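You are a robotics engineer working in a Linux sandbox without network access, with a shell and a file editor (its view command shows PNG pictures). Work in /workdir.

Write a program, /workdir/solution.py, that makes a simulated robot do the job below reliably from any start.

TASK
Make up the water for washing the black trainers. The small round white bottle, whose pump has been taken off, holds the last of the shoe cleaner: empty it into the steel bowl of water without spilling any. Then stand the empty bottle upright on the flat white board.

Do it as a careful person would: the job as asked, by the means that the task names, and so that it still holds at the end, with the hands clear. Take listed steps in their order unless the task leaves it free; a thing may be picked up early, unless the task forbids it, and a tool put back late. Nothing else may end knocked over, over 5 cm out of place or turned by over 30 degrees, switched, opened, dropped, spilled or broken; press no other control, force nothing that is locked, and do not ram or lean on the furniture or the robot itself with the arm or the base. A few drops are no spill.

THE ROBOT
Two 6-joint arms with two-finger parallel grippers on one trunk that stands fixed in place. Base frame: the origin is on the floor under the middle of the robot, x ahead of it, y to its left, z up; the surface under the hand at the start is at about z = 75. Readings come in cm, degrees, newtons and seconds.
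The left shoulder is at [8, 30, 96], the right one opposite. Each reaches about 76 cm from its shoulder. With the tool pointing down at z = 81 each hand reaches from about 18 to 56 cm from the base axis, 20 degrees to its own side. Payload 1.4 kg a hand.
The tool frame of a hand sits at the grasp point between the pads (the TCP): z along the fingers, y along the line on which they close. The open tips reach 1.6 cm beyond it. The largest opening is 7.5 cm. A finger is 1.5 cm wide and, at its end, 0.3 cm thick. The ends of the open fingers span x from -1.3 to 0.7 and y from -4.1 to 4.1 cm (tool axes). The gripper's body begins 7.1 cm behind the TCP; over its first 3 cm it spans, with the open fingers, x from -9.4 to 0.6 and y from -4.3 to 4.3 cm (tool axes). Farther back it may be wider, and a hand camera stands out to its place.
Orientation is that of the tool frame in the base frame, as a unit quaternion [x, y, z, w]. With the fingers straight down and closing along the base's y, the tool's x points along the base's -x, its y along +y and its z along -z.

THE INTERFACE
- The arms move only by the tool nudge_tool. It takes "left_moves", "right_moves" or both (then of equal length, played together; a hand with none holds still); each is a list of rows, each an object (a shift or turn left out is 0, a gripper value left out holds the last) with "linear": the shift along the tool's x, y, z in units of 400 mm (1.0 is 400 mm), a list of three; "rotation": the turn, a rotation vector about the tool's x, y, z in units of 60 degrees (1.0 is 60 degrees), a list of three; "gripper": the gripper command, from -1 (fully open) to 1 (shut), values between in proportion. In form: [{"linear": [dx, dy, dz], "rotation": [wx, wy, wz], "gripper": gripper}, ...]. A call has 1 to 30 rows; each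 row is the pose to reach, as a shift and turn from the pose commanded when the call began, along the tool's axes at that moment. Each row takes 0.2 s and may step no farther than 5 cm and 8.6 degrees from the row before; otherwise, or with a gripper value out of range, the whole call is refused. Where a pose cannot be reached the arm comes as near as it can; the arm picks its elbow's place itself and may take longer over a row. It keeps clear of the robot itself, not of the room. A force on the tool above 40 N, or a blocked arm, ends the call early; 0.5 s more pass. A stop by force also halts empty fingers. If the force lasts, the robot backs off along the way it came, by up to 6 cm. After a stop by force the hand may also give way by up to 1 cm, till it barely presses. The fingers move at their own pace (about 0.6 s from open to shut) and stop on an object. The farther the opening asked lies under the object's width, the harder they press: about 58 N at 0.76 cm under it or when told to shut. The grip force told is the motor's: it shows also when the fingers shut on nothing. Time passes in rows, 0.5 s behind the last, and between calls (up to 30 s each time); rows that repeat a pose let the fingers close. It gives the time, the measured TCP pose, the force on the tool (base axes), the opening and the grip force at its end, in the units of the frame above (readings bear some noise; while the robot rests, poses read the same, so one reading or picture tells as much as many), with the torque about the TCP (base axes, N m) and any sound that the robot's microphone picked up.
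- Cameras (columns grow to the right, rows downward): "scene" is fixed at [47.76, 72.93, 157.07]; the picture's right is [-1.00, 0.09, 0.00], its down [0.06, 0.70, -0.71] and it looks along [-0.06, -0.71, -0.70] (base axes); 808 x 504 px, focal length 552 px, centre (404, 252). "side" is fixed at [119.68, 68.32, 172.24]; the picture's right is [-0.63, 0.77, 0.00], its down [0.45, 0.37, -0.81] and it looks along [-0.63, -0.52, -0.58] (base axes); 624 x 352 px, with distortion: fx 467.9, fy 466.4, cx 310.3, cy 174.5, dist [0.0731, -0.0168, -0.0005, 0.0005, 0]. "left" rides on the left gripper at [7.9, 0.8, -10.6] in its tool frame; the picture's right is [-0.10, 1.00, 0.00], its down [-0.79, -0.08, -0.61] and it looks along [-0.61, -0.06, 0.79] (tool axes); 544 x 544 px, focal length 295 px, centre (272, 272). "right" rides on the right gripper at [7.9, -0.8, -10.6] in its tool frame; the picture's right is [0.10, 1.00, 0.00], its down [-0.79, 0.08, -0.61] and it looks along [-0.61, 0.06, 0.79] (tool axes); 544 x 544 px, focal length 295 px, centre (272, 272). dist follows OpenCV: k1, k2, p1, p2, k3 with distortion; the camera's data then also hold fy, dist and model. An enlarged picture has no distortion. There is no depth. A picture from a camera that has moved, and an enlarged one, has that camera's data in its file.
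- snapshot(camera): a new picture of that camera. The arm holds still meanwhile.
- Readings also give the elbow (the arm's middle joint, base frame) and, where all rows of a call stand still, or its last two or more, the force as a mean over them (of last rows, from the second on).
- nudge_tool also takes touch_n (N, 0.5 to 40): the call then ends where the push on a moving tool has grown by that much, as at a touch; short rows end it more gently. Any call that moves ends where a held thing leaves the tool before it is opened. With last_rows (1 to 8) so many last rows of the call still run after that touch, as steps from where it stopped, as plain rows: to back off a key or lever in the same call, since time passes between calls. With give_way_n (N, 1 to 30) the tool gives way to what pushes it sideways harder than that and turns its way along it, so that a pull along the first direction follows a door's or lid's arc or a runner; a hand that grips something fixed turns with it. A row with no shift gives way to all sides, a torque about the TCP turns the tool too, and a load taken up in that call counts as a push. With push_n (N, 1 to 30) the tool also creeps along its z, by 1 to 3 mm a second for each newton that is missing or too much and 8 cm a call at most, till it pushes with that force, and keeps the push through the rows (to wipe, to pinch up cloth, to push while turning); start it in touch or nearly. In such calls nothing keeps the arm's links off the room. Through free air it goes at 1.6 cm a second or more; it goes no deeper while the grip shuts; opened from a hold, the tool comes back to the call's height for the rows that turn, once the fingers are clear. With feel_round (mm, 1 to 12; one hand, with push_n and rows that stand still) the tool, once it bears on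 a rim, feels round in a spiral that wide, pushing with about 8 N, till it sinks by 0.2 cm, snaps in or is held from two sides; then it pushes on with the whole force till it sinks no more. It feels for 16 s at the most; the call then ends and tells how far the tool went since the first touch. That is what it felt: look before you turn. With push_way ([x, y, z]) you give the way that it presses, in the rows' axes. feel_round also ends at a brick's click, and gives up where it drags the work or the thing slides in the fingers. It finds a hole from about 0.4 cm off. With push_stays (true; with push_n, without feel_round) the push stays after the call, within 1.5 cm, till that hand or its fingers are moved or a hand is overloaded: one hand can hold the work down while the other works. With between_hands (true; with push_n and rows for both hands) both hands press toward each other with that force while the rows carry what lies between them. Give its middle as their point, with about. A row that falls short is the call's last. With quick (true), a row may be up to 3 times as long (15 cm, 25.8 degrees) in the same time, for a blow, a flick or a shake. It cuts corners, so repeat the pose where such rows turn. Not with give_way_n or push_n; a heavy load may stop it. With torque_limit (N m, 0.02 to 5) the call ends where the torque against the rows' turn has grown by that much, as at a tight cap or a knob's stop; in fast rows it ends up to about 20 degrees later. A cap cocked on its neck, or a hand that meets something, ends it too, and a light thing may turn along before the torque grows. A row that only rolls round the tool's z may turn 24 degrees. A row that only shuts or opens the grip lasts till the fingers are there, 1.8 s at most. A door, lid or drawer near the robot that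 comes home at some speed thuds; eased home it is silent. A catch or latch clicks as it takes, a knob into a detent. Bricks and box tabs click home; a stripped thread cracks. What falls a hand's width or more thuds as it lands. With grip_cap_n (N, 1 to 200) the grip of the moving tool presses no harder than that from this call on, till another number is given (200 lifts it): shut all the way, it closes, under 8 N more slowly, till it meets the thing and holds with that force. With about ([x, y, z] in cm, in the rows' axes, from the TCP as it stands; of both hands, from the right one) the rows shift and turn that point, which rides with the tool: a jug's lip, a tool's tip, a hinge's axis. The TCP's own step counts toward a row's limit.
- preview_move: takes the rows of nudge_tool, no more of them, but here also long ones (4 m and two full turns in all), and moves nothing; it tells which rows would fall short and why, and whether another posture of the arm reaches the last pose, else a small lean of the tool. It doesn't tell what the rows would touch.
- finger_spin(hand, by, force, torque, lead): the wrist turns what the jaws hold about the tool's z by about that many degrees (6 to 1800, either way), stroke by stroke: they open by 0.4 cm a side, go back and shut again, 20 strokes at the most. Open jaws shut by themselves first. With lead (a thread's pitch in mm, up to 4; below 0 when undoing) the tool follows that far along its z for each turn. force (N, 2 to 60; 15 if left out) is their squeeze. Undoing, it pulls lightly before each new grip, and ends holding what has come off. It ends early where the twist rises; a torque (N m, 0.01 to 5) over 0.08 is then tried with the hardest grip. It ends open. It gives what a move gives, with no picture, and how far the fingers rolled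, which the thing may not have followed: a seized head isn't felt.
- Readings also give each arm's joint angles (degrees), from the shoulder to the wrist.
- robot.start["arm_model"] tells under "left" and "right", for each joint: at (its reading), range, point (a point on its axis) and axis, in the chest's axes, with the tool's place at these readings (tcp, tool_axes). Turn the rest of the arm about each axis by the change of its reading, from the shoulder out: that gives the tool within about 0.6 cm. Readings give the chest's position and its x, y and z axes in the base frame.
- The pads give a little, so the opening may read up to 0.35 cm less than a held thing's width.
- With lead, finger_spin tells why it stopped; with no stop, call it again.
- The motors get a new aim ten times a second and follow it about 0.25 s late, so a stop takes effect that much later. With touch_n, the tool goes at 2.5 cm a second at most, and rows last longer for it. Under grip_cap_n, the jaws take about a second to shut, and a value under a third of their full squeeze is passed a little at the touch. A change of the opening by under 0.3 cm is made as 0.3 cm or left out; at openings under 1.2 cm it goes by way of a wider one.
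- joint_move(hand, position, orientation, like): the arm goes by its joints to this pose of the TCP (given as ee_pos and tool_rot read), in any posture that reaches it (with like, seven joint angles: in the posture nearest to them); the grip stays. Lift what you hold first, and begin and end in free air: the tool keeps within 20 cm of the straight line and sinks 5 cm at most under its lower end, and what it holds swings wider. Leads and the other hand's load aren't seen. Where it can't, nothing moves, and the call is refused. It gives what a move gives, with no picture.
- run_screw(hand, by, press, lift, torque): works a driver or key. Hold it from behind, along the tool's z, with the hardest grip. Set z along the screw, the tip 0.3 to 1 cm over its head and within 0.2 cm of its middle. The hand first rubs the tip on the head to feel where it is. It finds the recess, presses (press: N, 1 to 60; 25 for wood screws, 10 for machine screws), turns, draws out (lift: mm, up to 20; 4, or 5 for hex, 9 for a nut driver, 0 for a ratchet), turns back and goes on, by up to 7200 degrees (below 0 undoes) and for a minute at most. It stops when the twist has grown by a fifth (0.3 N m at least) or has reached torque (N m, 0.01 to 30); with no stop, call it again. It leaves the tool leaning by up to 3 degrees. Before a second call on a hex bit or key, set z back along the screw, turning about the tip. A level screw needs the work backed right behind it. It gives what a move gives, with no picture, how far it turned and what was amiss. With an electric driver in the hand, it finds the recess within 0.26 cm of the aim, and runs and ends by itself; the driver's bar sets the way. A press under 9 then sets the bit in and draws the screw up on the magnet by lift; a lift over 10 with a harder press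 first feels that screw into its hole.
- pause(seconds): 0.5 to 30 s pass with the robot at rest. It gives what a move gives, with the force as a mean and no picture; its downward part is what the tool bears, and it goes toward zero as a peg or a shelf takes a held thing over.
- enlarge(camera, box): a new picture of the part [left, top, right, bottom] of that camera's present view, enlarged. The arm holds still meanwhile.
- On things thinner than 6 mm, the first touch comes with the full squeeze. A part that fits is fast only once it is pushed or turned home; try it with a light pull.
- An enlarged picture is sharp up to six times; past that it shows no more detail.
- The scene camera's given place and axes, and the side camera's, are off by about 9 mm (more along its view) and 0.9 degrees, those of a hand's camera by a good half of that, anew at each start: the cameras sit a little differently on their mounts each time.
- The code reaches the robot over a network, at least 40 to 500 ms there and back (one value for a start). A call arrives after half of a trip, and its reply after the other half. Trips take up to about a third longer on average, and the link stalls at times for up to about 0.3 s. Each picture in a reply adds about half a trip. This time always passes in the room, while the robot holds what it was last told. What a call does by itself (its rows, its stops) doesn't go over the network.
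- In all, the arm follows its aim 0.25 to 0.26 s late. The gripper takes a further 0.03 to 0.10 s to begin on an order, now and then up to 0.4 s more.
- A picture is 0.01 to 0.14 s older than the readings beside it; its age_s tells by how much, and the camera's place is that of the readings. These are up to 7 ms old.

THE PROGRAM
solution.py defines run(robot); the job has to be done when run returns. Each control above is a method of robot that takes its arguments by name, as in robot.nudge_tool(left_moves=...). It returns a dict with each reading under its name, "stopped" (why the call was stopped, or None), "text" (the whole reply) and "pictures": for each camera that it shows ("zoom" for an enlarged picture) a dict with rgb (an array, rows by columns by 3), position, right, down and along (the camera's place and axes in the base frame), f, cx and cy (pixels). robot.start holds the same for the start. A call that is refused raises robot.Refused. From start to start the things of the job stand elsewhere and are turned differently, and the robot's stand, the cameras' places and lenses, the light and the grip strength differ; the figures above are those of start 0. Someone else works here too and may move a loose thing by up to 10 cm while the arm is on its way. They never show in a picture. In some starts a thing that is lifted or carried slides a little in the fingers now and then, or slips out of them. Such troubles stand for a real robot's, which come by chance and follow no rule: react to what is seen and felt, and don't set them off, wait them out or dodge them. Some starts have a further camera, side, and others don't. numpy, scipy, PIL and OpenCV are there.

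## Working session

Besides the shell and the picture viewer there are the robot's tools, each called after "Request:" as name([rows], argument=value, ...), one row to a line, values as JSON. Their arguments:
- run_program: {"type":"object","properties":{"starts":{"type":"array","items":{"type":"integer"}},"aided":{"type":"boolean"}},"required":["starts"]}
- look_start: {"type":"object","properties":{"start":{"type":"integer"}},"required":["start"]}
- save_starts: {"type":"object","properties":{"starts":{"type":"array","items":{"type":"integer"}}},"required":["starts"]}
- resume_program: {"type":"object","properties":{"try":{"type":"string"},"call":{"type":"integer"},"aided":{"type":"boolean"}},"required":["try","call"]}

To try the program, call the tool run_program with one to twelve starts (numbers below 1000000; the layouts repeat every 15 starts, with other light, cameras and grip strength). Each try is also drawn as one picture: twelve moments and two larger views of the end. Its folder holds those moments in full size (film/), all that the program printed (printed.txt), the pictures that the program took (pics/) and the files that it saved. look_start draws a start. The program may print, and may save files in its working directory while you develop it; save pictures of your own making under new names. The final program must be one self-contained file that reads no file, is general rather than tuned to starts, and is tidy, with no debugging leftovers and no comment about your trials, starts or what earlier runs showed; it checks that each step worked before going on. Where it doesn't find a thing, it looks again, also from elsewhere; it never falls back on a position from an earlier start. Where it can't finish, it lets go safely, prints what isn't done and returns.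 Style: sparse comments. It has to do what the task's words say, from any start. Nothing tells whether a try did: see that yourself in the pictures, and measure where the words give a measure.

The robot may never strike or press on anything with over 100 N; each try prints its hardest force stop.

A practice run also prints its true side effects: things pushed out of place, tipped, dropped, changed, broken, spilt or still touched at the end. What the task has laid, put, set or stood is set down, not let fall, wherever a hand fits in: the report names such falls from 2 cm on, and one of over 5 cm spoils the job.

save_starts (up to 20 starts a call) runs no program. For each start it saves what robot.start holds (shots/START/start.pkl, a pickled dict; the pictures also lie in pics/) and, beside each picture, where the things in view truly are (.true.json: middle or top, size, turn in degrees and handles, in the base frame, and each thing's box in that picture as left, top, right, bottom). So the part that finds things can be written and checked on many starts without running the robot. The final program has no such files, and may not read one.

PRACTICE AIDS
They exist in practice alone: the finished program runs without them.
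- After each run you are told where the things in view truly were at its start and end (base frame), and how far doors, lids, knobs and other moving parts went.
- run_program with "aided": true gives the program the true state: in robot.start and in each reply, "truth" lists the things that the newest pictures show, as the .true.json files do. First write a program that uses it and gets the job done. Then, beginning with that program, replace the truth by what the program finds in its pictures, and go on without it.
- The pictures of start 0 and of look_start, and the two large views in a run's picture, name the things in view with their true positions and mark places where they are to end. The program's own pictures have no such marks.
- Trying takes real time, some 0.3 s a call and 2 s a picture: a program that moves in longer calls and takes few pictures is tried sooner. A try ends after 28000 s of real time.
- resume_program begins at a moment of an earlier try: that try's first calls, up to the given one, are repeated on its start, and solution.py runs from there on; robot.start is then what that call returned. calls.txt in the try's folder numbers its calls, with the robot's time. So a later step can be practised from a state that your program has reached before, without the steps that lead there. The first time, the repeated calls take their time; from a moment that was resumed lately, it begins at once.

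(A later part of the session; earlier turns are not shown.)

Request:
run_program(starts=[30,33,41,42,43,44,45,54,57,59,60,69], aided=true)

```text
start 30: the program ran to its end; ended at 151 s after 62 calls; force stops 0; side effects: none; picture: runs/010_start30/film.png
truly, at the start (base frame, cm): foam cleaner bottle middle [31.7, -21.3, 81.2], turned 50.0 degrees; steel bowl middle [63.7, -4.4, 79.8], turned 90.0 degrees; white shelf board middle [34.9, 25.9, 76.1], turned -171.0 degrees; pump collar middle [43.1, -38.0, 78.4], turned 142.0 degrees; foam cleaner pump middle [51.2, -36.8, 76.3], slid to -0.0 (shut 0.0, open 1.3); stiff nylon shoe brush middle [62.5, -30.8, 76.8], turned 99.0 degrees; horsehair shoe brush middle [62.1, -37.6, 77.2], turned 99.0 degrees; narrow detail brush middle [63.2, -22.7, 75.5], turned 107.0 degrees; laptop lid middle [67.8, 36.8, 86.6], turned to 111.0 degrees (shut 0.0, open 111.0); red sole brush middle [62.6, 10.9, 77.0], turned 78.0 degrees; tongue of the black left trainer middle [64.8, -48.1, 83.8], turned to -0.0 degrees (shut 0.0, open 50.0); black left trainer middle [64.6, -47.9, 81.1], turned 98.0 degrees; laptop esc key middle [71.9, 22.0, 76.5], slid to -0.0 (shut 0.0, open 0.2); laptop f one key middle [72.4, 23.8, 76.5], slid to -0.0 (shut 0.0, open 0.2); laptop f two key middle [72.9, 25.6, 76.5], slid to -0.0 (shut 0.0, open 0.2); laptop f three key middle [73.4, 27.4, 76.5], slid to -0.0 (shut 0.0, open 0.2)
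truly, at the end (base frame, cm): foam cleaner bottle middle [25.4, 22.2, 83.4], turned -102.0 degrees; steel bowl middle [63.7, -4.4, 79.8], turned 90.0 degrees; white shelf board middle [34.9, 25.9, 76.1], turned -171.0 degrees; pump collar middle [43.1, -38.0, 78.4], turned 142.0 degrees
truly, parts that move: foam cleaner pump slides from 0 (shut) to 13 (open) mm: -0 at the start, -0 to -0 on the way, -0 at the end; laptop lid turns from 0 (shut) to 111 (open) degrees: 111 at the start, 111 to 111 on the way, 111 at the end; tongue of the black left trainer turns from 0 (shut) to 50 (open) degrees: -0 at the start, -0 to -0 on the way, -0 at the end; laptop esc key slides from 0 (shut) to 2 (open) mm: -0 at the start, -0 to -0 on the way, -0 at the end; laptop f one key slides from 0 (shut) to 2 (open) mm: -0 at the start, -0 to -0 on the way, -0 at the end; laptop f two key slides from 0 (shut) to 2 (open) mm: -0 at the start, -0 to -0 on the way, -0 at the end; laptop f three key slides from 0 (shut) to 2 (open) mm: -0 at the start, -0 to -0 on the way, -0 at the end; laptop f four key slides from 0 (shut) to 2 (open) mm: -0 at the start, -0 to -0 on the way, -0 at the end
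Done: the cleaner is in the bowl and the bottle stands on the board.

start 33: the program ran to its end; ended at 119 s after 53 calls; force stops 0; side effects: none; picture: runs/010_start33/film.png
truly, at the start (base frame, cm): foam cleaner bottle middle [39.6, -20.2, 81.2], turned 58.0 degrees; steel bowl middle [68.7, -4.4, 79.8], turned 90.0 degrees; white shelf board middle [39.2, 5.5, 76.1], turned -2.0 degrees; pump collar middle [48.1, -38.0, 78.4], turned 142.0 degrees; foam cleaner pump middle [56.2, -36.8, 76.3], slid to -0.0 (shut 0.0, open 1.3); stiff nylon shoe brush middle [67.5, -30.8, 76.8], turned 99.0 degrees; horsehair shoe brush middle [67.1, -37.6, 77.2], turned 99.0 degrees; narrow detail brush middle [68.2, -22.7, 75.5], turned 107.0 degrees; red sole brush middle [67.6, 10.9, 77.0], turned 78.0 degrees; laptop lid middle [72.8, 36.8, 86.6], turned to 111.0 degrees (shut 0.0, open 111.0); tongue of the black left trainer middle [69.8, -48.1, 83.8], turned to -0.0 degrees (shut 0.0, open 50.0); black left trainer middle [69.6, -47.9, 81.1], turned 98.0 degrees; laptop esc key middle [76.9, 22.0, 76.5], slid to -0.0 (shut 0.0, open 0.2); laptop f one key middle [77.4, 23.8, 76.5], slid to -0.0 (shut 0.0, open 0.2); laptop f two key middle [77.9, 25.6, 76.5], slid to -0.0 (shut 0.0, open 0.2); laptop f three key middle [78.4, 27.4, 76.5], slid to -0.0 (shut 0.0, open 0.2)
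truly, at the end (base frame, cm): foam cleaner bottle middle [40.7, 4.3, 83.4], turned 101.0 degrees; steel bowl middle [68.7, -4.4, 79.8], turned 90.0 degrees; white shelf board middle [39.2, 5.5, 76.1], turned -2.0 degrees; pump collar middle [48.1, -38.0, 78.4], turned 142.0 degrees
truly, parts that move: foam cleaner pump slides from 0 (shut) to 13 (open) mm: -0 at the start, -0 to -0 on the way, -0 at the end; laptop lid turns from 0 (shut) to 111 (open) degrees: 111 at the start, 111 to 111 on the way, 111 at the end; tongue of the black left trainer turns from 0 (shut) to 50 (open) degrees: -0 at the start, -0 to -0 on the way, -0 at the end; laptop esc key slides from 0 (shut) to 2 (open) mm: -0 at the start, -0 to -0 on the way, -0 at the end; laptop f one key slides from 0 (shut) to 2 (open) mm: -0 at the start, -0 to -0 on the way, -0 at the end; laptop f two key slides from 0 (shut) to 2 (open) mm: -0 at the start, -0 to -0 on the way, -0 at the end; laptop f three key slides from 0 (shut) to 2 (open) mm: -0 at the start, -0 to -0 on the way, -0 at the end; laptop f four key slides from 0 (shut) to 2 (open) mm: -0 at the start, -0 to -0 on the way, -0 at the end
Done: the cleaner is in the bowl and the bottle stands on the board.

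start 41: the program ran to its end; ended at 111 s after 52 calls; force stops 0; side effects: none; picture: runs/010_start41/film.png
truly, at the start (base frame, cm): foam cleaner bottle middle [54.6, -25.1, 81.2], turned 40.0 degrees; steel bowl middle [73.7, -9.4, 79.8], turned 90.0 degrees; white shelf board middle [49.3, 11.8, 76.1], turned 80.0 degrees; pump collar middle [53.1, -43.0, 78.4], turned 142.0 degrees; foam cleaner pump middle [61.2, -41.8, 76.3], slid to -0.0 (shut 0.0, open 1.3); narrow detail brush middle [73.2, -27.7, 75.5], turned 107.0 degrees; stiff nylon shoe brush middle [72.5, -35.8, 76.8], turned 99.0 degrees; horsehair shoe brush middle [72.1, -42.6, 77.2], turned 99.0 degrees; laptop lid middle [77.8, 31.8, 86.6], turned to 111.0 degrees (shut 0.0, open 111.0); red sole brush middle [72.6, 5.9, 77.0], turned 78.0 degrees; tongue of the black left trainer middle [74.8, -53.1, 83.8], turned to -0.0 degrees (shut 0.0, open 50.0); black left trainer middle [74.6, -52.9, 81.1], turned 98.0 degrees
truly, at the end (base frame, cm): foam cleaner bottle middle [49.3, 5.7, 83.4], turned 80.0 degrees; steel bowl middle [73.7, -9.4, 79.8], turned 90.0 degrees; white shelf board middle [49.3, 11.8, 76.1], turned 80.0 degrees
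truly, parts that move: foam cleaner pump slides from 0 (shut) to 13 (open) mm: -0 at the start, -0 to -0 on the way, -0 at the end; laptop lid turns from 0 (shut) to 111 (open) degrees: 111 at the start, 111 to 111 on the way, 111 at the end; tongue of the black left trainer turns from 0 (shut) to 50 (open) degrees: -0 at the start, -0 to -0 on the way, -0 at the end; tongue of the black right trainer turns from 0 (shut) to 50 (open) degrees: -0 at the start, -0 to -0 on the way, -0 at the end; laptop tab key slides from 0 (shut) to 2 (open) mm: -0 at the start, -0 to -0 on the way, -0 at the end; laptop caps key slides from 0 (shut) to 2 (open) mm: -0 at the start, -0 to -0 on the way, -0 at the end; laptop ctrl key slides from 0 (shut) to 2 (open) mm: -0 at the start, -0 to -0 on the way, -0 at the end; laptop shift key slides from 0 (shut) to 2 (open) mm: -0 at the start, -0 to -0 on the way, -0 at the end
Done: the cleaner is in the bowl and the bottle stands on the board.

start 42: the program ran to its end; ended at 120 s after 51 calls; force stops 0; side effects: none; picture: runs/010_start42/film.png
truly, at the start (base frame, cm): foam cleaner bottle middle [32.5, -19.6, 81.2], turned 81.0 degrees; steel bowl middle [68.7, -4.4, 79.8], turned 90.0 degrees; white shelf board middle [41.1, 23.9, 76.1], turned -103.0 degrees; pump collar middle [48.1, -38.0, 78.4], turned 142.0 degrees; foam cleaner pump middle [56.2, -36.8, 76.3], slid to -0.0 (shut 0.0, open 1.3); stiff nylon shoe brush middle [67.5, -30.8, 76.8], turned 99.0 degrees; horsehair shoe brush middle [67.1, -37.6, 77.2], turned 99.0 degrees; narrow detail brush middle [68.2, -22.7, 75.5], turned 107.0 degrees; red sole brush middle [67.6, 10.9, 77.0], turned 78.0 degrees; laptop lid middle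 [72.8, 36.8, 86.6], turned to 111.0 degrees (shut 0.0, open 111.0); tongue of the black left trainer middle [69.8, -48.1, 83.8], turned to -0.0 degrees (shut 0.0, open 50.0); black left trainer middle [69.6, -47.9, 81.1], turned 98.0 degrees; laptop esc key middle [76.9, 22.0, 76.5], slid to -0.0 (shut 0.0, open 0.2); laptop f one key middle [77.4, 23.8, 76.5], slid to -0.0 (shut 0.0, open 0.2); laptop f two key middle [77.9, 25.6, 76.5], slid to -0.0 (shut 0.0, open 0.2); laptop f three key middle [78.4, 27.4, 76.5], slid to -0.0 (shut 0.0, open 0.2)
truly, at the end (base frame, cm): foam cleaner bottle middle [38.7, 17.7, 83.4], turned 153.0 degrees; steel bowl middle [68.7, -4.4, 79.8], turned 90.0 degrees; white shelf board middle [41.1, 23.9, 76.1], turned -103.0 degrees
truly, parts that move: foam cleaner pump slides from 0 (shut) to 13 (open) mm: -0 at the start, -0 to -0 on the way, -0 at the end; laptop lid turns from 0 (shut) to 111 (open) degrees: 111 at the start, 111 to 111 on the way, 111 at the end; tongue of the black left trainer turns from 0 (shut) to 50 (open) degrees: -0 at the start, -0 to -0 on the way, -0 at the end; laptop esc key slides from 0 (shut) to 2 (open) mm: -0 at the start, -0 to -0 on the way, -0 at the end; laptop f one key slides from 0 (shut) to 2 (open) mm: -0 at the start, -0 to -0 on the way, -0 at the end; laptop f two key slides from 0 (shut) to 2 (open) mm: -0 at the start, -0 to -0 on the way, -0 at the end; laptop f three key slides from 0 (shut) to 2 (open) mm: -0 at the start, -0 to -0 on the way, -0 at the end; laptop f four key slides from 0 (shut) to 2 (open) mm: -0 at the start, -0 to -0 on the way, -0 at the end
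Done: the cleaner is in the bowl and the bottle stands on the board.

start 43: the program ran to its end; ended at 101 s after 51 calls; force stops 0; side effects: none; picture: runs/010_start43/film.png
truly, at the start (base frame, cm): foam cleaner bottle middle [47.7, -28.2, 81.2], turned -157.0 degrees; steel bowl middle [68.7, -4.4, 79.8], turned 90.0 degrees; white shelf board middle [38.1, 9.7, 76.1], turned -78.0 degrees; pump collar middle [48.1, -38.0, 78.4], turned 142.0 degrees; foam cleaner pump middle [56.2, -36.8, 76.3], slid to -0.0 (shut 0.0, open 1.3); stiff nylon shoe brush middle [67.5, -30.8, 76.8], turned 99.0 degrees; horsehair shoe brush middle [67.1, -37.6, 77.2], turned 99.0 degrees; narrow detail brush middle [68.2, -22.7, 75.5], turned 107.0 degrees; red sole brush middle [67.6, 10.9, 77.0], turned 78.0 degrees; laptop lid middle [72.8, 36.8, 86.6], turned to 111.0 degrees (shut 0.0, open 111.0); tongue of the black left trainer middle [69.8, -48.1, 83.8], turned to -0.0 degrees (shut 0.0, open 50.0); black left trainer middle [69.6, -47.9, 81.1], turned 98.0 degrees; laptop esc key middle [76.9, 22.0, 76.5], slid to -0.0 (shut 0.0, open 0.2); laptop grave key middle [78.4, 21.5, 76.5], slid to -0.0 (shut 0.0, open 0.2); long-handled scouring brush middle [83.2, 13.8, 76.7], turned 83.0 degrees; laptop tab key middle [80.4, 21.5, 76.5], slid to -0.0 (shut 0.0, open 0.2)
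truly, at the end (base frame, cm): foam cleaner bottle middle [36.7, 10.0, 83.4], turned -107.0 degrees; steel bowl middle [68.7, -4.4, 79.8], turned 90.0 degrees; white shelf board middle [38.1, 9.7, 76.1], turned -78.0 degrees
truly, parts that move: foam cleaner pump slides from 0 (shut) to 13 (open) mm: -0 at the start, -0 to -0 on the way, -0 at the end; laptop lid turns from 0 (shut) to 111 (open) degrees: 111 at the start, 111 to 111 on the way, 111 at the end; tongue of the black left trainer turns from 0 (shut) to 50 (open) degrees: -0 at the start, -0 to -0 on the way, -0 at the end; laptop esc key slides from 0 (shut) to 2 (open) mm: -0 at the start, -0 to -0 on the way, -0 at the end; laptop grave key slides from 0 (shut) to 2 (open) mm: -0 at the start, -0 to -0 on the way, -0 at the end; laptop tab key slides from 0 (shut) to 2 (open) mm: -0 at the start, -0 to -0 on the way, -0 at the end; tongue of the black right trainer turns from 0 (shut) to 50 (open) degrees: -0 at the start, -0 to -0 on the way, -0 at the end; laptop caps key slides from 0 (shut) to 2 (open) mm: -0 at the start, -0 to -0 on the way, -0 at the end
Done: the cleaner is in the bowl and the bottle stands on the board.

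start 44: the program ran to its end; ended at 106 s after 52 calls; force stops 0; side effects: none; picture: runs/010_start44/film.png
truly, at the start (base frame, cm): foam cleaner bottle middle [39.5, -11.9, 81.2], turned 146.0 degrees; steel bowl middle [68.7, 0.6, 79.8], turned 90.0 degrees; white shelf board middle [44.5, 24.8, 76.1], turned 91.0 degrees; pump collar middle [48.1, -33.0, 78.4], turned 142.0 degrees; foam cleaner pump middle [56.2, -31.8, 76.3], slid to -0.0 (shut 0.0, open 1.3); red sole brush middle [67.6, 15.9, 77.0], turned 78.0 degrees; horsehair shoe brush middle [67.1, -32.6, 77.2], turned 99.0 degrees; stiff nylon shoe brush middle [67.5, -25.8, 76.8], turned 99.0 degrees; narrow detail brush middle [68.2, -17.7, 75.5], turned 107.0 degrees; tongue of the black left trainer middle [69.8, -43.1, 83.8], turned to -0.0 degrees (shut 0.0, open 50.0); laptop lid middle [72.8, 41.8, 86.6], turned to 111.0 degrees (shut 0.0, open 111.0); black left trainer middle [69.6, -42.9, 81.1], turned 98.0 degrees; laptop esc key middle [76.9, 27.0, 76.5], slid to -0.0 (shut 0.0, open 0.2); laptop f one key middle [77.4, 28.8, 76.5], slid to -0.0 (shut 0.0, open 0.2); long-handled scouring brush middle [83.2, 18.8, 76.7], turned 83.0 degrees; laptop grave key middle [78.4, 26.5, 76.5], slid to -0.0 (shut 0.0, open 0.2)
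truly, at the end (base frame, cm): foam cleaner bottle middle [39.7, 16.5, 83.4], turned -163.0 degrees; steel bowl middle [68.7, 0.6, 79.8], turned 90.0 degrees; white shelf board middle [44.5, 24.8, 76.1], turned 91.0 degrees
truly, parts that move: foam cleaner pump slides from 0 (shut) to 13 (open) mm: -0 at the start, -0 to -0 on the way, -0 at the end; tongue of the black left trainer turns from 0 (shut) to 50 (open) degrees: -0 at the start, -0 to -0 on the way, -0 at the end; laptop lid turns from 0 (shut) to 111 (open) degrees: 111 at the start, 111 to 111 on the way, 111 at the end; laptop esc key slides from 0 (shut) to 2 (open) mm: -0 at the start, -0 to -0 on the way, -0 at the end; laptop f one key slides from 0 (shut) to 2 (open) mm: -0 at the start, -0 to -0 on the way, -0 at the end; laptop grave key slides from 0 (shut) to 2 (open) mm: -0 at the start, -0 to -0 on the way, -0 at the end; laptop one key slides from 0 (shut) to 2 (open) mm: -0 at the start, -0 to -0 on the way, -0 at the end; laptop two key slides from 0 (shut) to 2 (open) mm: -0 at the start, -0 to -0 on the way, -0 at the end
Done: the cleaner is in the bowl and the bottle stands on the board.

start 45: the program ran to its end; ended at 120 s after 55 calls; force stops 0; side effects: none; picture: runs/010_start45/film.png
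truly, at the start (base frame, cm): foam cleaner bottle middle [31.7, -21.3, 81.2], turned 50.0 degrees; steel bowl middle [63.7, -4.4, 79.8], turned 90.0 degrees; white shelf board middle [34.9, 25.9, 76.1], turned -171.0 degrees; pump collar middle [43.1, -38.0, 78.4], turned 142.0 degrees; foam cleaner pump middle [51.2, -36.8, 76.3], slid to -0.0 (shut 0.0, open 1.3); stiff nylon shoe brush middle [62.5, -30.8, 76.8], turned 99.0 degrees; horsehair shoe brush middle [62.1, -37.6, 77.2], turned 99.0 degrees; narrow detail brush middle [63.2, -22.7, 75.5], turned 107.0 degrees; laptop lid middle [67.8, 36.8, 86.6], turned to 111.0 degrees (shut 0.0, open 111.0); red sole brush middle [62.6, 10.9, 77.0], turned 78.0 degrees; tongue of the black left trainer middle [64.8, -48.1, 83.8], turned to -0.0 degrees (shut 0.0, open 50.0); black left trainer middle [64.6, -47.9, 81.1], turned 98.0 degrees; laptop esc key middle [71.9, 22.0, 76.5], slid to -0.0 (shut 0.0, open 0.2); laptop f one key middle [72.4, 23.8, 76.5], slid to -0.0 (shut 0.0, open 0.2); laptop f two key middle [72.9, 25.6, 76.5], slid to -0.0 (shut 0.0, open 0.2); laptop f three key middle [73.4, 27.4, 76.5], slid to -0.0 (shut 0.0, open 0.2)
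truly, at the end (base frame, cm): foam cleaner bottle middle [24.8, 24.6, 83.4], turned -101.0 degrees; steel bowl middle [63.7, -4.4, 79.8], turned 90.0 degrees; white shelf board middle [34.9, 25.9, 76.1], turned -171.0 degrees; pump collar middle [43.1, -38.0, 78.4], turned 142.0 degrees
truly, parts that move: foam cleaner pump slides from 0 (shut) to 13 (open) mm: -0 at the start, -0 to -0 on the way, -0 at the end; laptop lid turns from 0 (shut) to 111 (open) degrees: 111 at the start, 111 to 111 on the way, 111 at the end; tongue of the black left trainer turns from 0 (shut) to 50 (open) degrees: -0 at the start, -0 to -0 on the way, -0 at the end; laptop esc key slides from 0 (shut) to 2 (open) mm: -0 at the start, -0 to -0 on the way, -0 at the end; laptop f one key slides from 0 (shut) to 2 (open) mm: -0 at the start, -0 to -0 on the way, -0 at the end; laptop f two key slides from 0 (shut) to 2 (open) mm: -0 at the start, -0 to -0 on the way, -0 at the end; laptop f three key slides from 0 (shut) to 2 (open) mm: -0 at the start, -0 to -0 on the way, -0 at the end; laptop f four key slides from 0 (shut) to 2 (open) mm: -0 at the start, -0 to -0 on the way, -0 at the end
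Done: the cleaner is in the bowl and the bottle stands on the board.

start 54: the program ran to its end; ended at 114 s after 50 calls; force stops 0; side effects: none; picture: runs/010_start54/film.png
truly, at the start (base frame, cm): foam cleaner bottle middle [53.0, -17.1, 81.2], turned 39.0 degrees; steel bowl middle [68.7, 0.6, 79.8], turned 90.0 degrees; white shelf board middle [38.4, 29.6, 76.1], turned -79.0 degrees; pump collar middle [48.1, -33.0, 78.4], turned 142.0 degrees; foam cleaner pump middle [56.2, -31.8, 76.3], slid to -0.0 (shut 0.0, open 1.3); horsehair shoe brush middle [67.1, -32.6, 77.2], turned 99.0 degrees; red sole brush middle [67.6, 15.9, 77.0], turned 78.0 degrees; stiff nylon shoe brush middle [67.5, -25.8, 76.8], turned 99.0 degrees; narrow detail brush middle [68.2, -17.7, 75.5], turned 107.0 degrees; tongue of the black left trainer middle [69.8, -43.1, 83.8], turned to -0.0 degrees (shut 0.0, open 50.0); laptop lid middle [72.8, 41.8, 86.6], turned to 111.0 degrees (shut 0.0, open 111.0); black left trainer middle [69.6, -42.9, 81.1], turned 98.0 degrees; long-handled scouring brush middle [83.2, 18.8, 76.7], turned 83.0 degrees; laptop grave key middle [78.4, 26.5, 76.5], slid to -0.0 (shut 0.0, open 0.2); laptop one key middle [78.9, 28.4, 76.5], slid to -0.0 (shut 0.0, open 0.2); laptop two key middle [79.4, 30.2, 76.5], slid to -0.0 (shut 0.0, open 0.2)
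truly, at the end (base frame, cm): foam cleaner bottle middle [35.1, 17.8, 83.4], turned 97.0 degrees; steel bowl middle [68.7, 0.6, 79.8], turned 90.0 degrees; white shelf board middle [38.4, 29.6, 76.1], turned -79.0 degrees
truly, parts that move: foam cleaner pump slides from 0 (shut) to 13 (open) mm: -0 at the start, -0 to -0 on the way, -0 at the end; tongue of the black left trainer turns from 0 (shut) to 50 (open) degrees: -0 at the start, -0 to -0 on the way, -0 at the end; laptop lid turns from 0 (shut) to 111 (open) degrees: 111 at the start, 111 to 111 on the way, 111 at the end; laptop grave key slides from 0 (shut) to 2 (open) mm: -0 at the start, -0 to -0 on the way, -0 at the end; laptop one key slides from 0 (shut) to 2 (open) mm: -0 at the start, -0 to -0 on the way, -0 at the end; laptop two key slides from 0 (shut) to 2 (open) mm: -0 at the start, -0 to -0 on the way, -0 at the end; laptop three key slides from 0 (shut) to 2 (open) mm: -0 at the start, -0 to -0 on the way, -0 at the end; tongue of the black right trainer turns from 0 (shut) to 50 (open) degrees: -0 at the start, -0 to -0 on the way, -0 at the end
Done: the cleaner is in the bowl and the bottle stands on the board.

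start 57: the program ran to its end; ended at 113 s after 50 calls; force stops 0; side effects: none; picture: runs/010_start57/film.png
truly, at the start (base frame, cm): foam cleaner bottle middle [32.5, -19.6, 81.2], turned 81.0 degrees; steel bowl middle [68.7, -4.4, 79.8], turned 90.0 degrees; white shelf board middle [41.1, 23.9, 76.1], turned -103.0 degrees; pump collar middle [48.1, -38.0, 78.4], turned 142.0 degrees; foam cleaner pump middle [56.2, -36.8, 76.3], slid to -0.0 (shut 0.0, open 1.3); stiff nylon shoe brush middle [67.5, -30.8, 76.8], turned 99.0 degrees; horsehair shoe brush middle [67.1, -37.6, 77.2], turned 99.0 degrees; narrow detail brush middle [68.2, -22.7, 75.5], turned 107.0 degrees; red sole brush middle [67.6, 10.9, 77.0], turned 78.0 degrees; laptop lid middle [72.8, 36.8, 86.6], turned to 111.0 degrees (shut 0.0, open 111.0); tongue of the black left trainer middle [69.8, -48.1, 83.8], turned to -0.0 degrees (shut 0.0, open 50.0); black left trainer middle [69.6, -47.9, 81.1], turned 98.0 degrees; laptop esc key middle [76.9, 22.0, 76.5], slid to -0.0 (shut 0.0, open 0.2); laptop f one key middle [77.4, 23.8, 76.5], slid to -0.0 (shut 0.0, open 0.2); laptop f two key middle [77.9, 25.6, 76.5], slid to -0.0 (shut 0.0, open 0.2); laptop f three key middle [78.4, 27.4, 76.5], slid to -0.0 (shut 0.0, open 0.2)
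truly, at the end (base frame, cm): foam cleaner bottle middle [38.4, 17.6, 83.4], turned 153.0 degrees; steel bowl middle [68.7, -4.4, 79.8], turned 90.0 degrees; white shelf board middle [41.1, 23.9, 76.1], turned -103.0 degrees
truly, parts that move: foam cleaner pump slides from 0 (shut) to 13 (open) mm: -0 at the start, -0 to -0 on the way, -0 at the end; laptop lid turns from 0 (shut) to 111 (open) degrees: 111 at the start, 111 to 111 on the way, 111 at the end; tongue of the black left trainer turns from 0 (shut) to 50 (open) degrees: -0 at the start, -0 to -0 on the way, -0 at the end; laptop esc key slides from 0 (shut) to 2 (open) mm: -0 at the start, -0 to -0 on the way, -0 at the end; laptop f one key slides from 0 (shut) to 2 (open) mm: -0 at the start, -0 to -0 on the way, -0 at the end; laptop f two key slides from 0 (shut) to 2 (open) mm: -0 at the start, -0 to -0 on the way, -0 at the end; laptop f three key slides from 0 (shut) to 2 (open) mm: -0 at the start, -0 to -0 on the way, -0 at the end; laptop f four key slides from 0 (shut) to 2 (open) mm: -0 at the start, -0 to -0 on the way, -0 at the end
Done: the cleaner is in the bowl and the bottle stands on the board.

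start 59: the program ran to its end; ended at 106 s after 50 calls; force stops 0; side effects: none; picture: runs/010_start59/film.png
truly, at the start (base frame, cm): foam cleaner bottle middle [39.5, -11.9, 81.2], turned 146.0 degrees; steel bowl middle [68.7, 0.6, 79.8], turned 90.0 degrees; white shelf board middle [44.5, 24.8, 76.1], turned 91.0 degrees; pump collar middle [48.1, -33.0, 78.4], turned 142.0 degrees; foam cleaner pump middle [56.2, -31.8, 76.3], slid to -0.0 (shut 0.0, open 1.3); horsehair shoe brush middle [67.1, -32.6, 77.2], turned 99.0 degrees; red sole brush middle [67.6, 15.9, 77.0], turned 78.0 degrees; stiff nylon shoe brush middle [67.5, -25.8, 76.8], turned 99.0 degrees; narrow detail brush middle [68.2, -17.7, 75.5], turned 107.0 degrees; tongue of the black left trainer middle [69.8, -43.1, 83.8], turned to -0.0 degrees (shut 0.0, open 50.0); laptop lid middle [72.8, 41.8, 86.6], turned to 111.0 degrees (shut 0.0, open 111.0); black left trainer middle [69.6, -42.9, 81.1], turned 98.0 degrees; long-handled scouring brush middle [83.2, 18.8, 76.7], turned 83.0 degrees; laptop grave key middle [78.4, 26.5, 76.5], slid to -0.0 (shut 0.0, open 0.2); laptop one key middle [78.9, 28.4, 76.5], slid to -0.0 (shut 0.0, open 0.2); laptop two key middle [79.4, 30.2, 76.5], slid to -0.0 (shut 0.0, open 0.2)
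truly, at the end (base frame, cm): foam cleaner bottle middle [39.8, 15.7, 83.4], turned -163.0 degrees; steel bowl middle [68.7, 0.6, 79.8], turned 90.0 degrees; white shelf board middle [44.5, 24.8, 76.1], turned 91.0 degrees
truly, parts that move: foam cleaner pump slides from 0 (shut) to 13 (open) mm: -0 at the start, -0 to -0 on the way, -0 at the end; tongue of the black left trainer turns from 0 (shut) to 50 (open) degrees: -0 at the start, -0 to -0 on the way, -0 at the end; laptop lid turns from 0 (shut) to 111 (open) degrees: 111 at the start, 111 to 111 on the way, 111 at the end; laptop grave key slides from 0 (shut) to 2 (open) mm: -0 at the start, -0 to -0 on the way, -0 at the end; laptop one key slides from 0 (shut) to 2 (open) mm: -0 at the start, -0 to -0 on the way, -0 at the end; laptop two key slides from 0 (shut) to 2 (open) mm: -0 at the start, -0 to -0 on the way, -0 at the end; laptop three key slides from 0 (shut) to 2 (open) mm: -0 at the start, -0 to -0 on the way, -0 at the end; tongue of the black right trainer turns from 0 (shut) to 50 (open) degrees: -0 at the start, -0 to -0 on the way, -0 at the end
Done: the cleaner is in the bowl and the bottle stands on the board.

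start 60: the program ran to its end; ended at 114 s after 57 calls; force stops 0; side effects: none; picture: runs/010_start60/film.png
truly, at the start (base frame, cm): foam cleaner bottle middle [31.7, -21.3, 81.2], turned 50.0 degrees; steel bowl middle [63.7, -4.4, 79.8], turned 90.0 degrees; white shelf board middle [34.9, 25.9, 76.1], turned -171.0 degrees; pump collar middle [43.1, -38.0, 78.4], turned 142.0 degrees; foam cleaner pump middle [51.2, -36.8, 76.3], slid to -0.0 (shut 0.0, open 1.3); stiff nylon shoe brush middle [62.5, -30.8, 76.8], turned 99.0 degrees; horsehair shoe brush middle [62.1, -37.6, 77.2], turned 99.0 degrees; narrow detail brush middle [63.2, -22.7, 75.5], turned 107.0 degrees; laptop lid middle [67.8, 36.8, 86.6], turned to 111.0 degrees (shut 0.0, open 111.0); red sole brush middle [62.6, 10.9, 77.0], turned 78.0 degrees; tongue of the black left trainer middle [64.8, -48.1, 83.8], turned to -0.0 degrees (shut 0.0, open 50.0); black left trainer middle [64.6, -47.9, 81.1], turned 98.0 degrees; laptop esc key middle [71.9, 22.0, 76.5], slid to -0.0 (shut 0.0, open 0.2); laptop f one key middle [72.4, 23.8, 76.5], slid to -0.0 (shut 0.0, open 0.2); laptop f two key middle [72.9, 25.6, 76.5], slid to -0.0 (shut 0.0, open 0.2); laptop f three key middle [73.4, 27.4, 76.5], slid to -0.0 (shut 0.0, open 0.2)
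truly, at the end (base frame, cm): foam cleaner bottle middle [26.3, 23.0, 83.4], turned -103.0 degrees; steel bowl middle [63.7, -4.4, 79.8], turned 90.0 degrees; white shelf board middle [34.9, 25.9, 76.1], turned -171.0 degrees; pump collar middle [43.1, -38.0, 78.4], turned 142.0 degrees
truly, parts that move: foam cleaner pump slides from 0 (shut) to 13 (open) mm: -0 at the start, -0 to -0 on the way, -0 at the end; laptop lid turns from 0 (shut) to 111 (open) degrees: 111 at the start, 111 to 111 on the way, 111 at the end; tongue of the black left trainer turns from 0 (shut) to 50 (open) degrees: -0 at the start, -0 to -0 on the way, -0 at the end; laptop esc key slides from 0 (shut) to 2 (open) mm: -0 at the start, -0 to -0 on the way, -0 at the end; laptop f one key slides from 0 (shut) to 2 (open) mm: -0 at the start, -0 to -0 on the way, -0 at the end; laptop f two key slides from 0 (shut) to 2 (open) mm: -0 at the start, -0 to -0 on the way, -0 at the end; laptop f three key slides from 0 (shut) to 2 (open) mm: -0 at the start, -0 to -0 on the way, -0 at the end; laptop f four key slides from 0 (shut) to 2 (open) mm: -0 at the start, -0 to -0 on the way, -0 at the end
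Done: the cleaner is in the bowl and the bottle stands on the board.

start 69: the program ran to its end; ended at 133 s after 58 calls; force stops 0; side effects: none; picture: runs/010_start69/film.png
truly, at the start (base frame, cm): foam cleaner bottle middle [53.0, -17.1, 81.2], turned 39.0 degrees; steel bowl middle [68.7, 0.6, 79.8], turned 90.0 degrees; white shelf board middle [38.4, 29.6, 76.1], turned -79.0 degrees; pump collar middle [48.1, -33.0, 78.4], turned 142.0 degrees; foam cleaner pump middle [56.2, -31.8, 76.3], slid to -0.0 (shut 0.0, open 1.3); horsehair shoe brush middle [67.1, -32.6, 77.2], turned 99.0 degrees; red sole brush middle [67.6, 15.9, 77.0], turned 78.0 degrees; stiff nylon shoe brush middle [67.5, -25.8, 76.8], turned 99.0 degrees; narrow detail brush middle [68.2, -17.7, 75.5], turned 107.0 degrees; tongue of the black left trainer middle [69.8, -43.1, 83.8], turned to -0.0 degrees (shut 0.0, open 50.0); laptop lid middle [72.8, 41.8, 86.6], turned to 111.0 degrees (shut 0.0, open 111.0); black left trainer middle [69.6, -42.9, 81.1], turned 98.0 degrees; laptop esc key middle [76.9, 27.0, 76.5], slid to -0.0 (shut 0.0, open 0.2); laptop f one key middle [77.4, 28.8, 76.5], slid to -0.0 (shut 0.0, open 0.2); laptop f two key middle [77.9, 30.6, 76.5], slid to -0.0 (shut 0.0, open 0.2); long-handled scouring brush middle [83.2, 18.8, 76.7], turned 83.0 degrees
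truly, at the end (base frame, cm): foam cleaner bottle middle [36.2, 18.9, 83.4], turned 98.0 degrees; steel bowl middle [68.7, 0.6, 79.8], turned 90.0 degrees; white shelf board middle [38.4, 29.6, 76.1], turned -79.0 degrees
truly, parts that move: foam cleaner pump slides from 0 (shut) to 13 (open) mm: -0 at the start, -0 to -0 on the way, -0 at the end; tongue of the black left trainer turns from 0 (shut) to 50 (open) degrees: -0 at the start, -0 to -0 on the way, -0 at the end; laptop lid turns from 0 (shut) to 111 (open) degrees: 111 at the start, 111 to 111 on the way, 111 at the end; laptop esc key slides from 0 (shut) to 2 (open) mm: -0 at the start, -0 to -0 on the way, -0 at the end; laptop f one key slides from 0 (shut) to 2 (open) mm: -0 at the start, -0 to -0 on the way, -0 at the end; laptop f two key slides from 0 (shut) to 2 (open) mm: -0 at the start, -0 to -0 on the way, -0 at the end; laptop f three key slides from 0 (shut) to 2 (open) mm: -0 at the start, -0 to -0 on the way, -0 at the end; laptop grave key slides from 0 (shut) to 2 (open) mm: -0 at the start, -0 to -0 on the way, -0 at the end
Done: the cleaner is in the bowl and the bottle stands on the board.
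```

```bash
cd /workdir; cat mk.sh; wc -l src/*; cat src/a_head.py src/b_kin.py
```

```text
cd /workdir && cat src/a_head.py src/b_kin.py src/c_vision.py src/d_arm.py src/e_job.py "$@" > solution.py && python -c "import solution"
   55 src/a_head.py
   61 src/aided_job.py
  145 src/b_kin.py
  292 src/c_vision.py
  164 src/d_arm.py
   34 src/dev_log.py
   47 src/dev_pivot.py
  325 src/e_job.py
 1123 total
"""Empty the cleaner bottle into the steel bowl, then stand it on the white board.

Lengths are in cm and angles in degrees, in the base frame unless a name says otherwise.
"""
import copy
import itertools
from collections import namedtuple

import cv2
import numpy as np
from scipy.optimize import least_squares
from scipy.spatial.transform import Rotation, Slerp

UP = np.array([0.0, 0.0, 1.0])
TABLE = 75.0
BOTTLE_H, BODY_H, NECK_H, BODY_R, NECK_R, BORE_R = 12.35, 9.7, 1.6, 2.45, 1.62, 1.48
BOWL_H, BOWL_R, BOWL_INNER_R = 9.6, 11.2, 10.2
BOARD_HALF, BOARD_H = np.array([15.0, 9.5]), 2.2
WORK_AREA = (20.0, -45.0), (85.0, 45.0)

GRIP_H, GRIP_PITCH, GRIP_N = 7.8, 54.0, 12.0
POUR_TILTS = np.arange(55.0, 144.0, 8.0)


class Setback(Exception):
    """A step did not work out; the job goes on from a fresh look."""


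def unit(v):
    return v / np.linalg.norm(v, axis=-1, keepdims=True)


def heading(angle):
    a = np.radians(angle)
    return np.stack([np.cos(a), np.sin(a), 0 * a], -1)


def angle_between(a, b):
    return np.degrees(np.arccos(np.clip((unit(a) * unit(b)).sum(-1), -1, 1)))


def turn_between(a, b):
    """The smallest rotation that takes direction a to direction b."""
    return Rotation.align_vectors([b], [a])[0].as_matrix()


def apart(a, b):
    return np.linalg.norm(a[..., :2] - b[..., :2], axis=-1)


def at_height(xy, z):
    xy = np.asarray(xy, float)[..., :2]
    return np.concatenate([xy, np.full(xy.shape[:-1] + (1,), z)], -1)


# ---------------------------------------------------------------- kinematics
# Joints: swing, shoulder, elbow, wrist pitch, wrist yaw, roll; all zero with the arm straight up.

ARM_BASE = {"left": np.array([6.0, 30.0, 96.0]), "right": np.array([6.0, -30.0, 96.0])}
SHOULDER, UPPER, FORE, WRIST, HAND, CRANK = 2.0, 26.4, 25.22, 7.4, 16.55, 4.4
Q_MIN = np.array([-148.0, -88.0, 6.0, -74.0, -80.0, -118.0])
Q_MAX = np.array([148.0, 118.0, 161.0, 101.5, 80.0, 118.0])
STAND_MIDDLE, STAND_HALF = np.array([6.0, 0.0, 80.0]), np.array([12.5, 42.0, 7.5])

# Balls (x, y, z, radius) that fill the hand and its camera, in the tool frame.
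_HALF_HAND = np.array([[-0.3, 3.9, 0.9, 1.0], [-1, 4.7, -2.5, 1.6], [0, 5.2, -4.5, 1.2], [-4, 5, -3.8, 1.5],
                       [-8, 5.3, -5, 1.3], [-1, 3, -7.6, 2.0], [-7.5, 3, -7.6, 2.2]])
HAND_BALLS = np.vstack([_HALF_HAND, _HALF_HAND * [1, -1, 1, 1],
                        [[-4.4, 0, -5.6, 2.0], [-4.4, 0, -11.5, 3.3], [-4.4, 0, -16.5, 3.5],
                         [8.5, 0, -11.3, 2.3], [4, 0, -11.7, 1.2]]])
BALL_RADII = np.r_[HAND_BALLS[:, 3], 4.0, 4.5, 3.6, 3.8, 4.2, 6.0, 4.5, 4.2, 5.0]


def forward(side, q):
    """TCP, tool axes and the centres of the balls that fill the arm."""
    q = np.asarray(q, float)
    out = heading(q[..., 0])
    pitch = np.cumsum(q[..., 1:4], -1)
    a = np.radians(pitch)[..., None]
    links = np.sin(a) * out[..., None, :] + np.cos(a) * UP
    shoulder = ARM_BASE[side] + SHOULDER * out
    elbow = shoulder + UPPER * links[..., 0, :]
    knuckle = elbow + FORE * links[..., 1, :]
    wrist = knuckle + WRIST * links[..., 2, :]
    shape = q.shape[:-1] + (3, 3)
    mount = Rotation.from_euler("ZY", np.stack([q[..., 0], pitch[..., 2]], -1).reshape(-1, 2), degrees=True)
    axes = (mount * Rotation.from_euler("XZ", q[..., 4:].reshape(-1, 2), degrees=True)).as_matrix().reshape(shape)
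    tcp = wrist + HAND * axes[..., 2] + CRANK * axes[..., 0]
    arm = [wrist - 6 * mount.as_matrix().reshape(shape)[..., 0]]
    arm += [knuckle + t * (elbow - knuckle) for t in (0, 0.25, 0.5, 0.75)]
    arm += [elbow + t * (shoulder - elbow) for t in (0, 0.33, 0.66, 1)]
    hand = tcp[..., None, :] + HAND_BALLS[:, :3] @ np.swapaxes(axes, -1, -2)
    return tcp, axes, np.concatenate([hand, np.stack(arm, -2)], -2)


def inverse(side, tcp, axes, least_bend=0.0):
    """Joints for a pose; one that is out of reach comes out with the least bend in the elbow."""
    w = tcp - HAND * axes[..., 2] - CRANK * axes[..., 0] - ARM_BASE[side]
    swing = np.degrees(np.arctan2(w[..., 1], w[..., 0]))
    out, across = (np.einsum("...i,...ij->...j", heading(swing + a), axes) for a in (0, 90))
    pitch = np.arctan2(out[..., 2], axes[..., 2, 2]) % (2 * np.pi)
    r = np.hypot(w[..., 0], w[..., 1]) - SHOULDER - WRIST * np.sin(pitch)
    h = w[..., 2] - WRIST * np.cos(pitch)
    elbow = np.arccos(np.clip((r * r + h * h - UPPER ** 2 - FORE ** 2) / (2 * UPPER * FORE), -1, 1))
    elbow = np.maximum(elbow, np.radians(least_bend))
    shoulder = np.arctan2(r, h) - np.arctan2(FORE * np.sin(elbow), UPPER + FORE * np.cos(elbow))
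    yaw = np.arcsin(np.clip(-across[..., 2], -1, 1))
    roll = np.arctan2(across[..., 0], across[..., 1])
    return np.degrees(np.stack([np.radians(swing), shoulder, elbow, pitch - shoulder - elbow, yaw, roll], -1))


def nearest(side, tcp, axes):
    """Joints that come as near to a pose as their ranges allow."""
    axes = np.broadcast_to(axes, tcp.shape + (3,))
    return np.clip(inverse(side, tcp, axes, Q_MIN[2] + 2), Q_MIN + 2, Q_MAX - 2)


def joint_room(q):
    return np.minimum(q - Q_MIN, Q_MAX - q)


def box_distance(d):
    return np.linalg.norm(np.maximum(d, 0), axis=-1) + np.minimum(d.max(-1), 0)


def clearance(points, radii, bowl, floor=TABLE):
    """Room between each ball and the floor under it, the robot's stand and the bowl."""
    stand = box_distance(np.abs(points - STAND_MIDDLE) - STAND_HALF) - 0.5
    rim = box_distance(np.stack([apart(points, bowl) - BOWL_R, points[..., 2] - TABLE - BOWL_H], -1))
    return np.minimum(points[..., 2] - floor, np.minimum(stand, rim)) - radii


def bottle_axis(pitch):
    """In the tool frame, the axis of a bottle that stands upright when the fingers slant down by this pitch."""
    a = np.radians(pitch)
    return np.stack([np.cos(a), 0 * a, -np.sin(a)], -1)


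def hold(pitch, height):
    """The mouth and the axis, in the tool frame, of a bottle that is gripped at this height."""
    return (BOTTLE_H - height) * bottle_axis(pitch), bottle_axis(pitch)


PLAIN_HOLD = hold(GRIP_PITCH, GRIP_H)


def bottle_balls(tcp, axes, held):
    """Centres of the balls that fill a bottle held as (mouth, axis) in the tool frame."""
    mouth, axis = held
    return tcp[..., None, :] + (mouth - np.outer([1.5, 4.5, 7.5, 10], axis)) @ np.swapaxes(axes, -1, -2)


def upright_poses(side, held, feet, rise, bowl):
    """All ways to hold the bottle upright on each spot and to lift it from there, with the room that they leave."""
    mouth, axis = held
    across = np.array([0.0, 1.0, 0.0])
    spins = Rotation.from_euler("z", np.arange(0.0, 360, 4)[:, None], degrees=True).as_matrix()
    axes = np.broadcast_to(spins @ np.array([np.cross(across, axis), across, axis]), (len(feet), len(spins), 3, 3))
    tcp = feet[:, None] - axes @ (mouth - BOTTLE_H * axis)
    room = np.inf
    for height in (0, rise):
        q = inverse(side, tcp + height * UP, axes)
        gap = clearance(forward(side, q)[2], BALL_RADII, bowl, feet[:, 2, None, None]).min(-1)
        room = np.minimum(room, np.minimum(gap, joint_room(q).min(-1) / 4))
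    return tcp, axes, q, room


def plan_pour(side, roll_sign, held, bowl):
    """Postures that tip the held bottle with its mouth low over the bowl's middle."""
    mouth, axis = held
    radii = np.r_[BALL_RADII, np.full(4, BODY_R + 0.8)]

    def state(q):
        tcp, axes, balls = forward(side, q)
        balls = np.concatenate([balls, bottle_balls(tcp, axes, held)], -2)
        lip, along = tcp + axes @ mouth, axes @ axis
        miss = (lip + 1.5 * along)[..., :2] - bowl[:2]
        return angle_between(along, UP), miss, lip[..., 2], clearance(balls, radii, bowl)

    def cost(q, before, wanted):
        tilt, miss, height, room = state(q)
        return np.concatenate([
            (tilt[..., None] - wanted) * 0.6, miss, (height[..., None] - TABLE - BOWL_H) * 0.12,
            np.maximum(3.8 - room, 0) * 4, np.maximum(7 - joint_room(q), 0),
            q[..., 4:5] * 0.08, np.maximum(20 - roll_sign * q[..., 5:], 0) * 0.2, (q - before) * 0.03], -1)

    def slope(q, *args):
        c = cost(q + np.vstack([np.zeros(6), 0.01 * np.eye(6)]), *args)
        return (c[1:] - c[0]).T / 0.01

    out = bowl[:2] - ARM_BASE[side][:2]
    q, path = np.array([np.degrees(np.arctan2(out[1], out[0])), 62, 30, 30, 0, 105 * roll_sign]), []
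    for wanted in POUR_TILTS:
        q = least_squares(cost, q, slope, args=(q, wanted), max_nfev=80).x
        path.append(q)
    path = np.array(path)
    tilt, miss, _, room = state(path)
    return path, tilt[-1] > 130 and room.min() > 1.5 and np.linalg.norm(miss[3:], axis=-1).max() < 5
```

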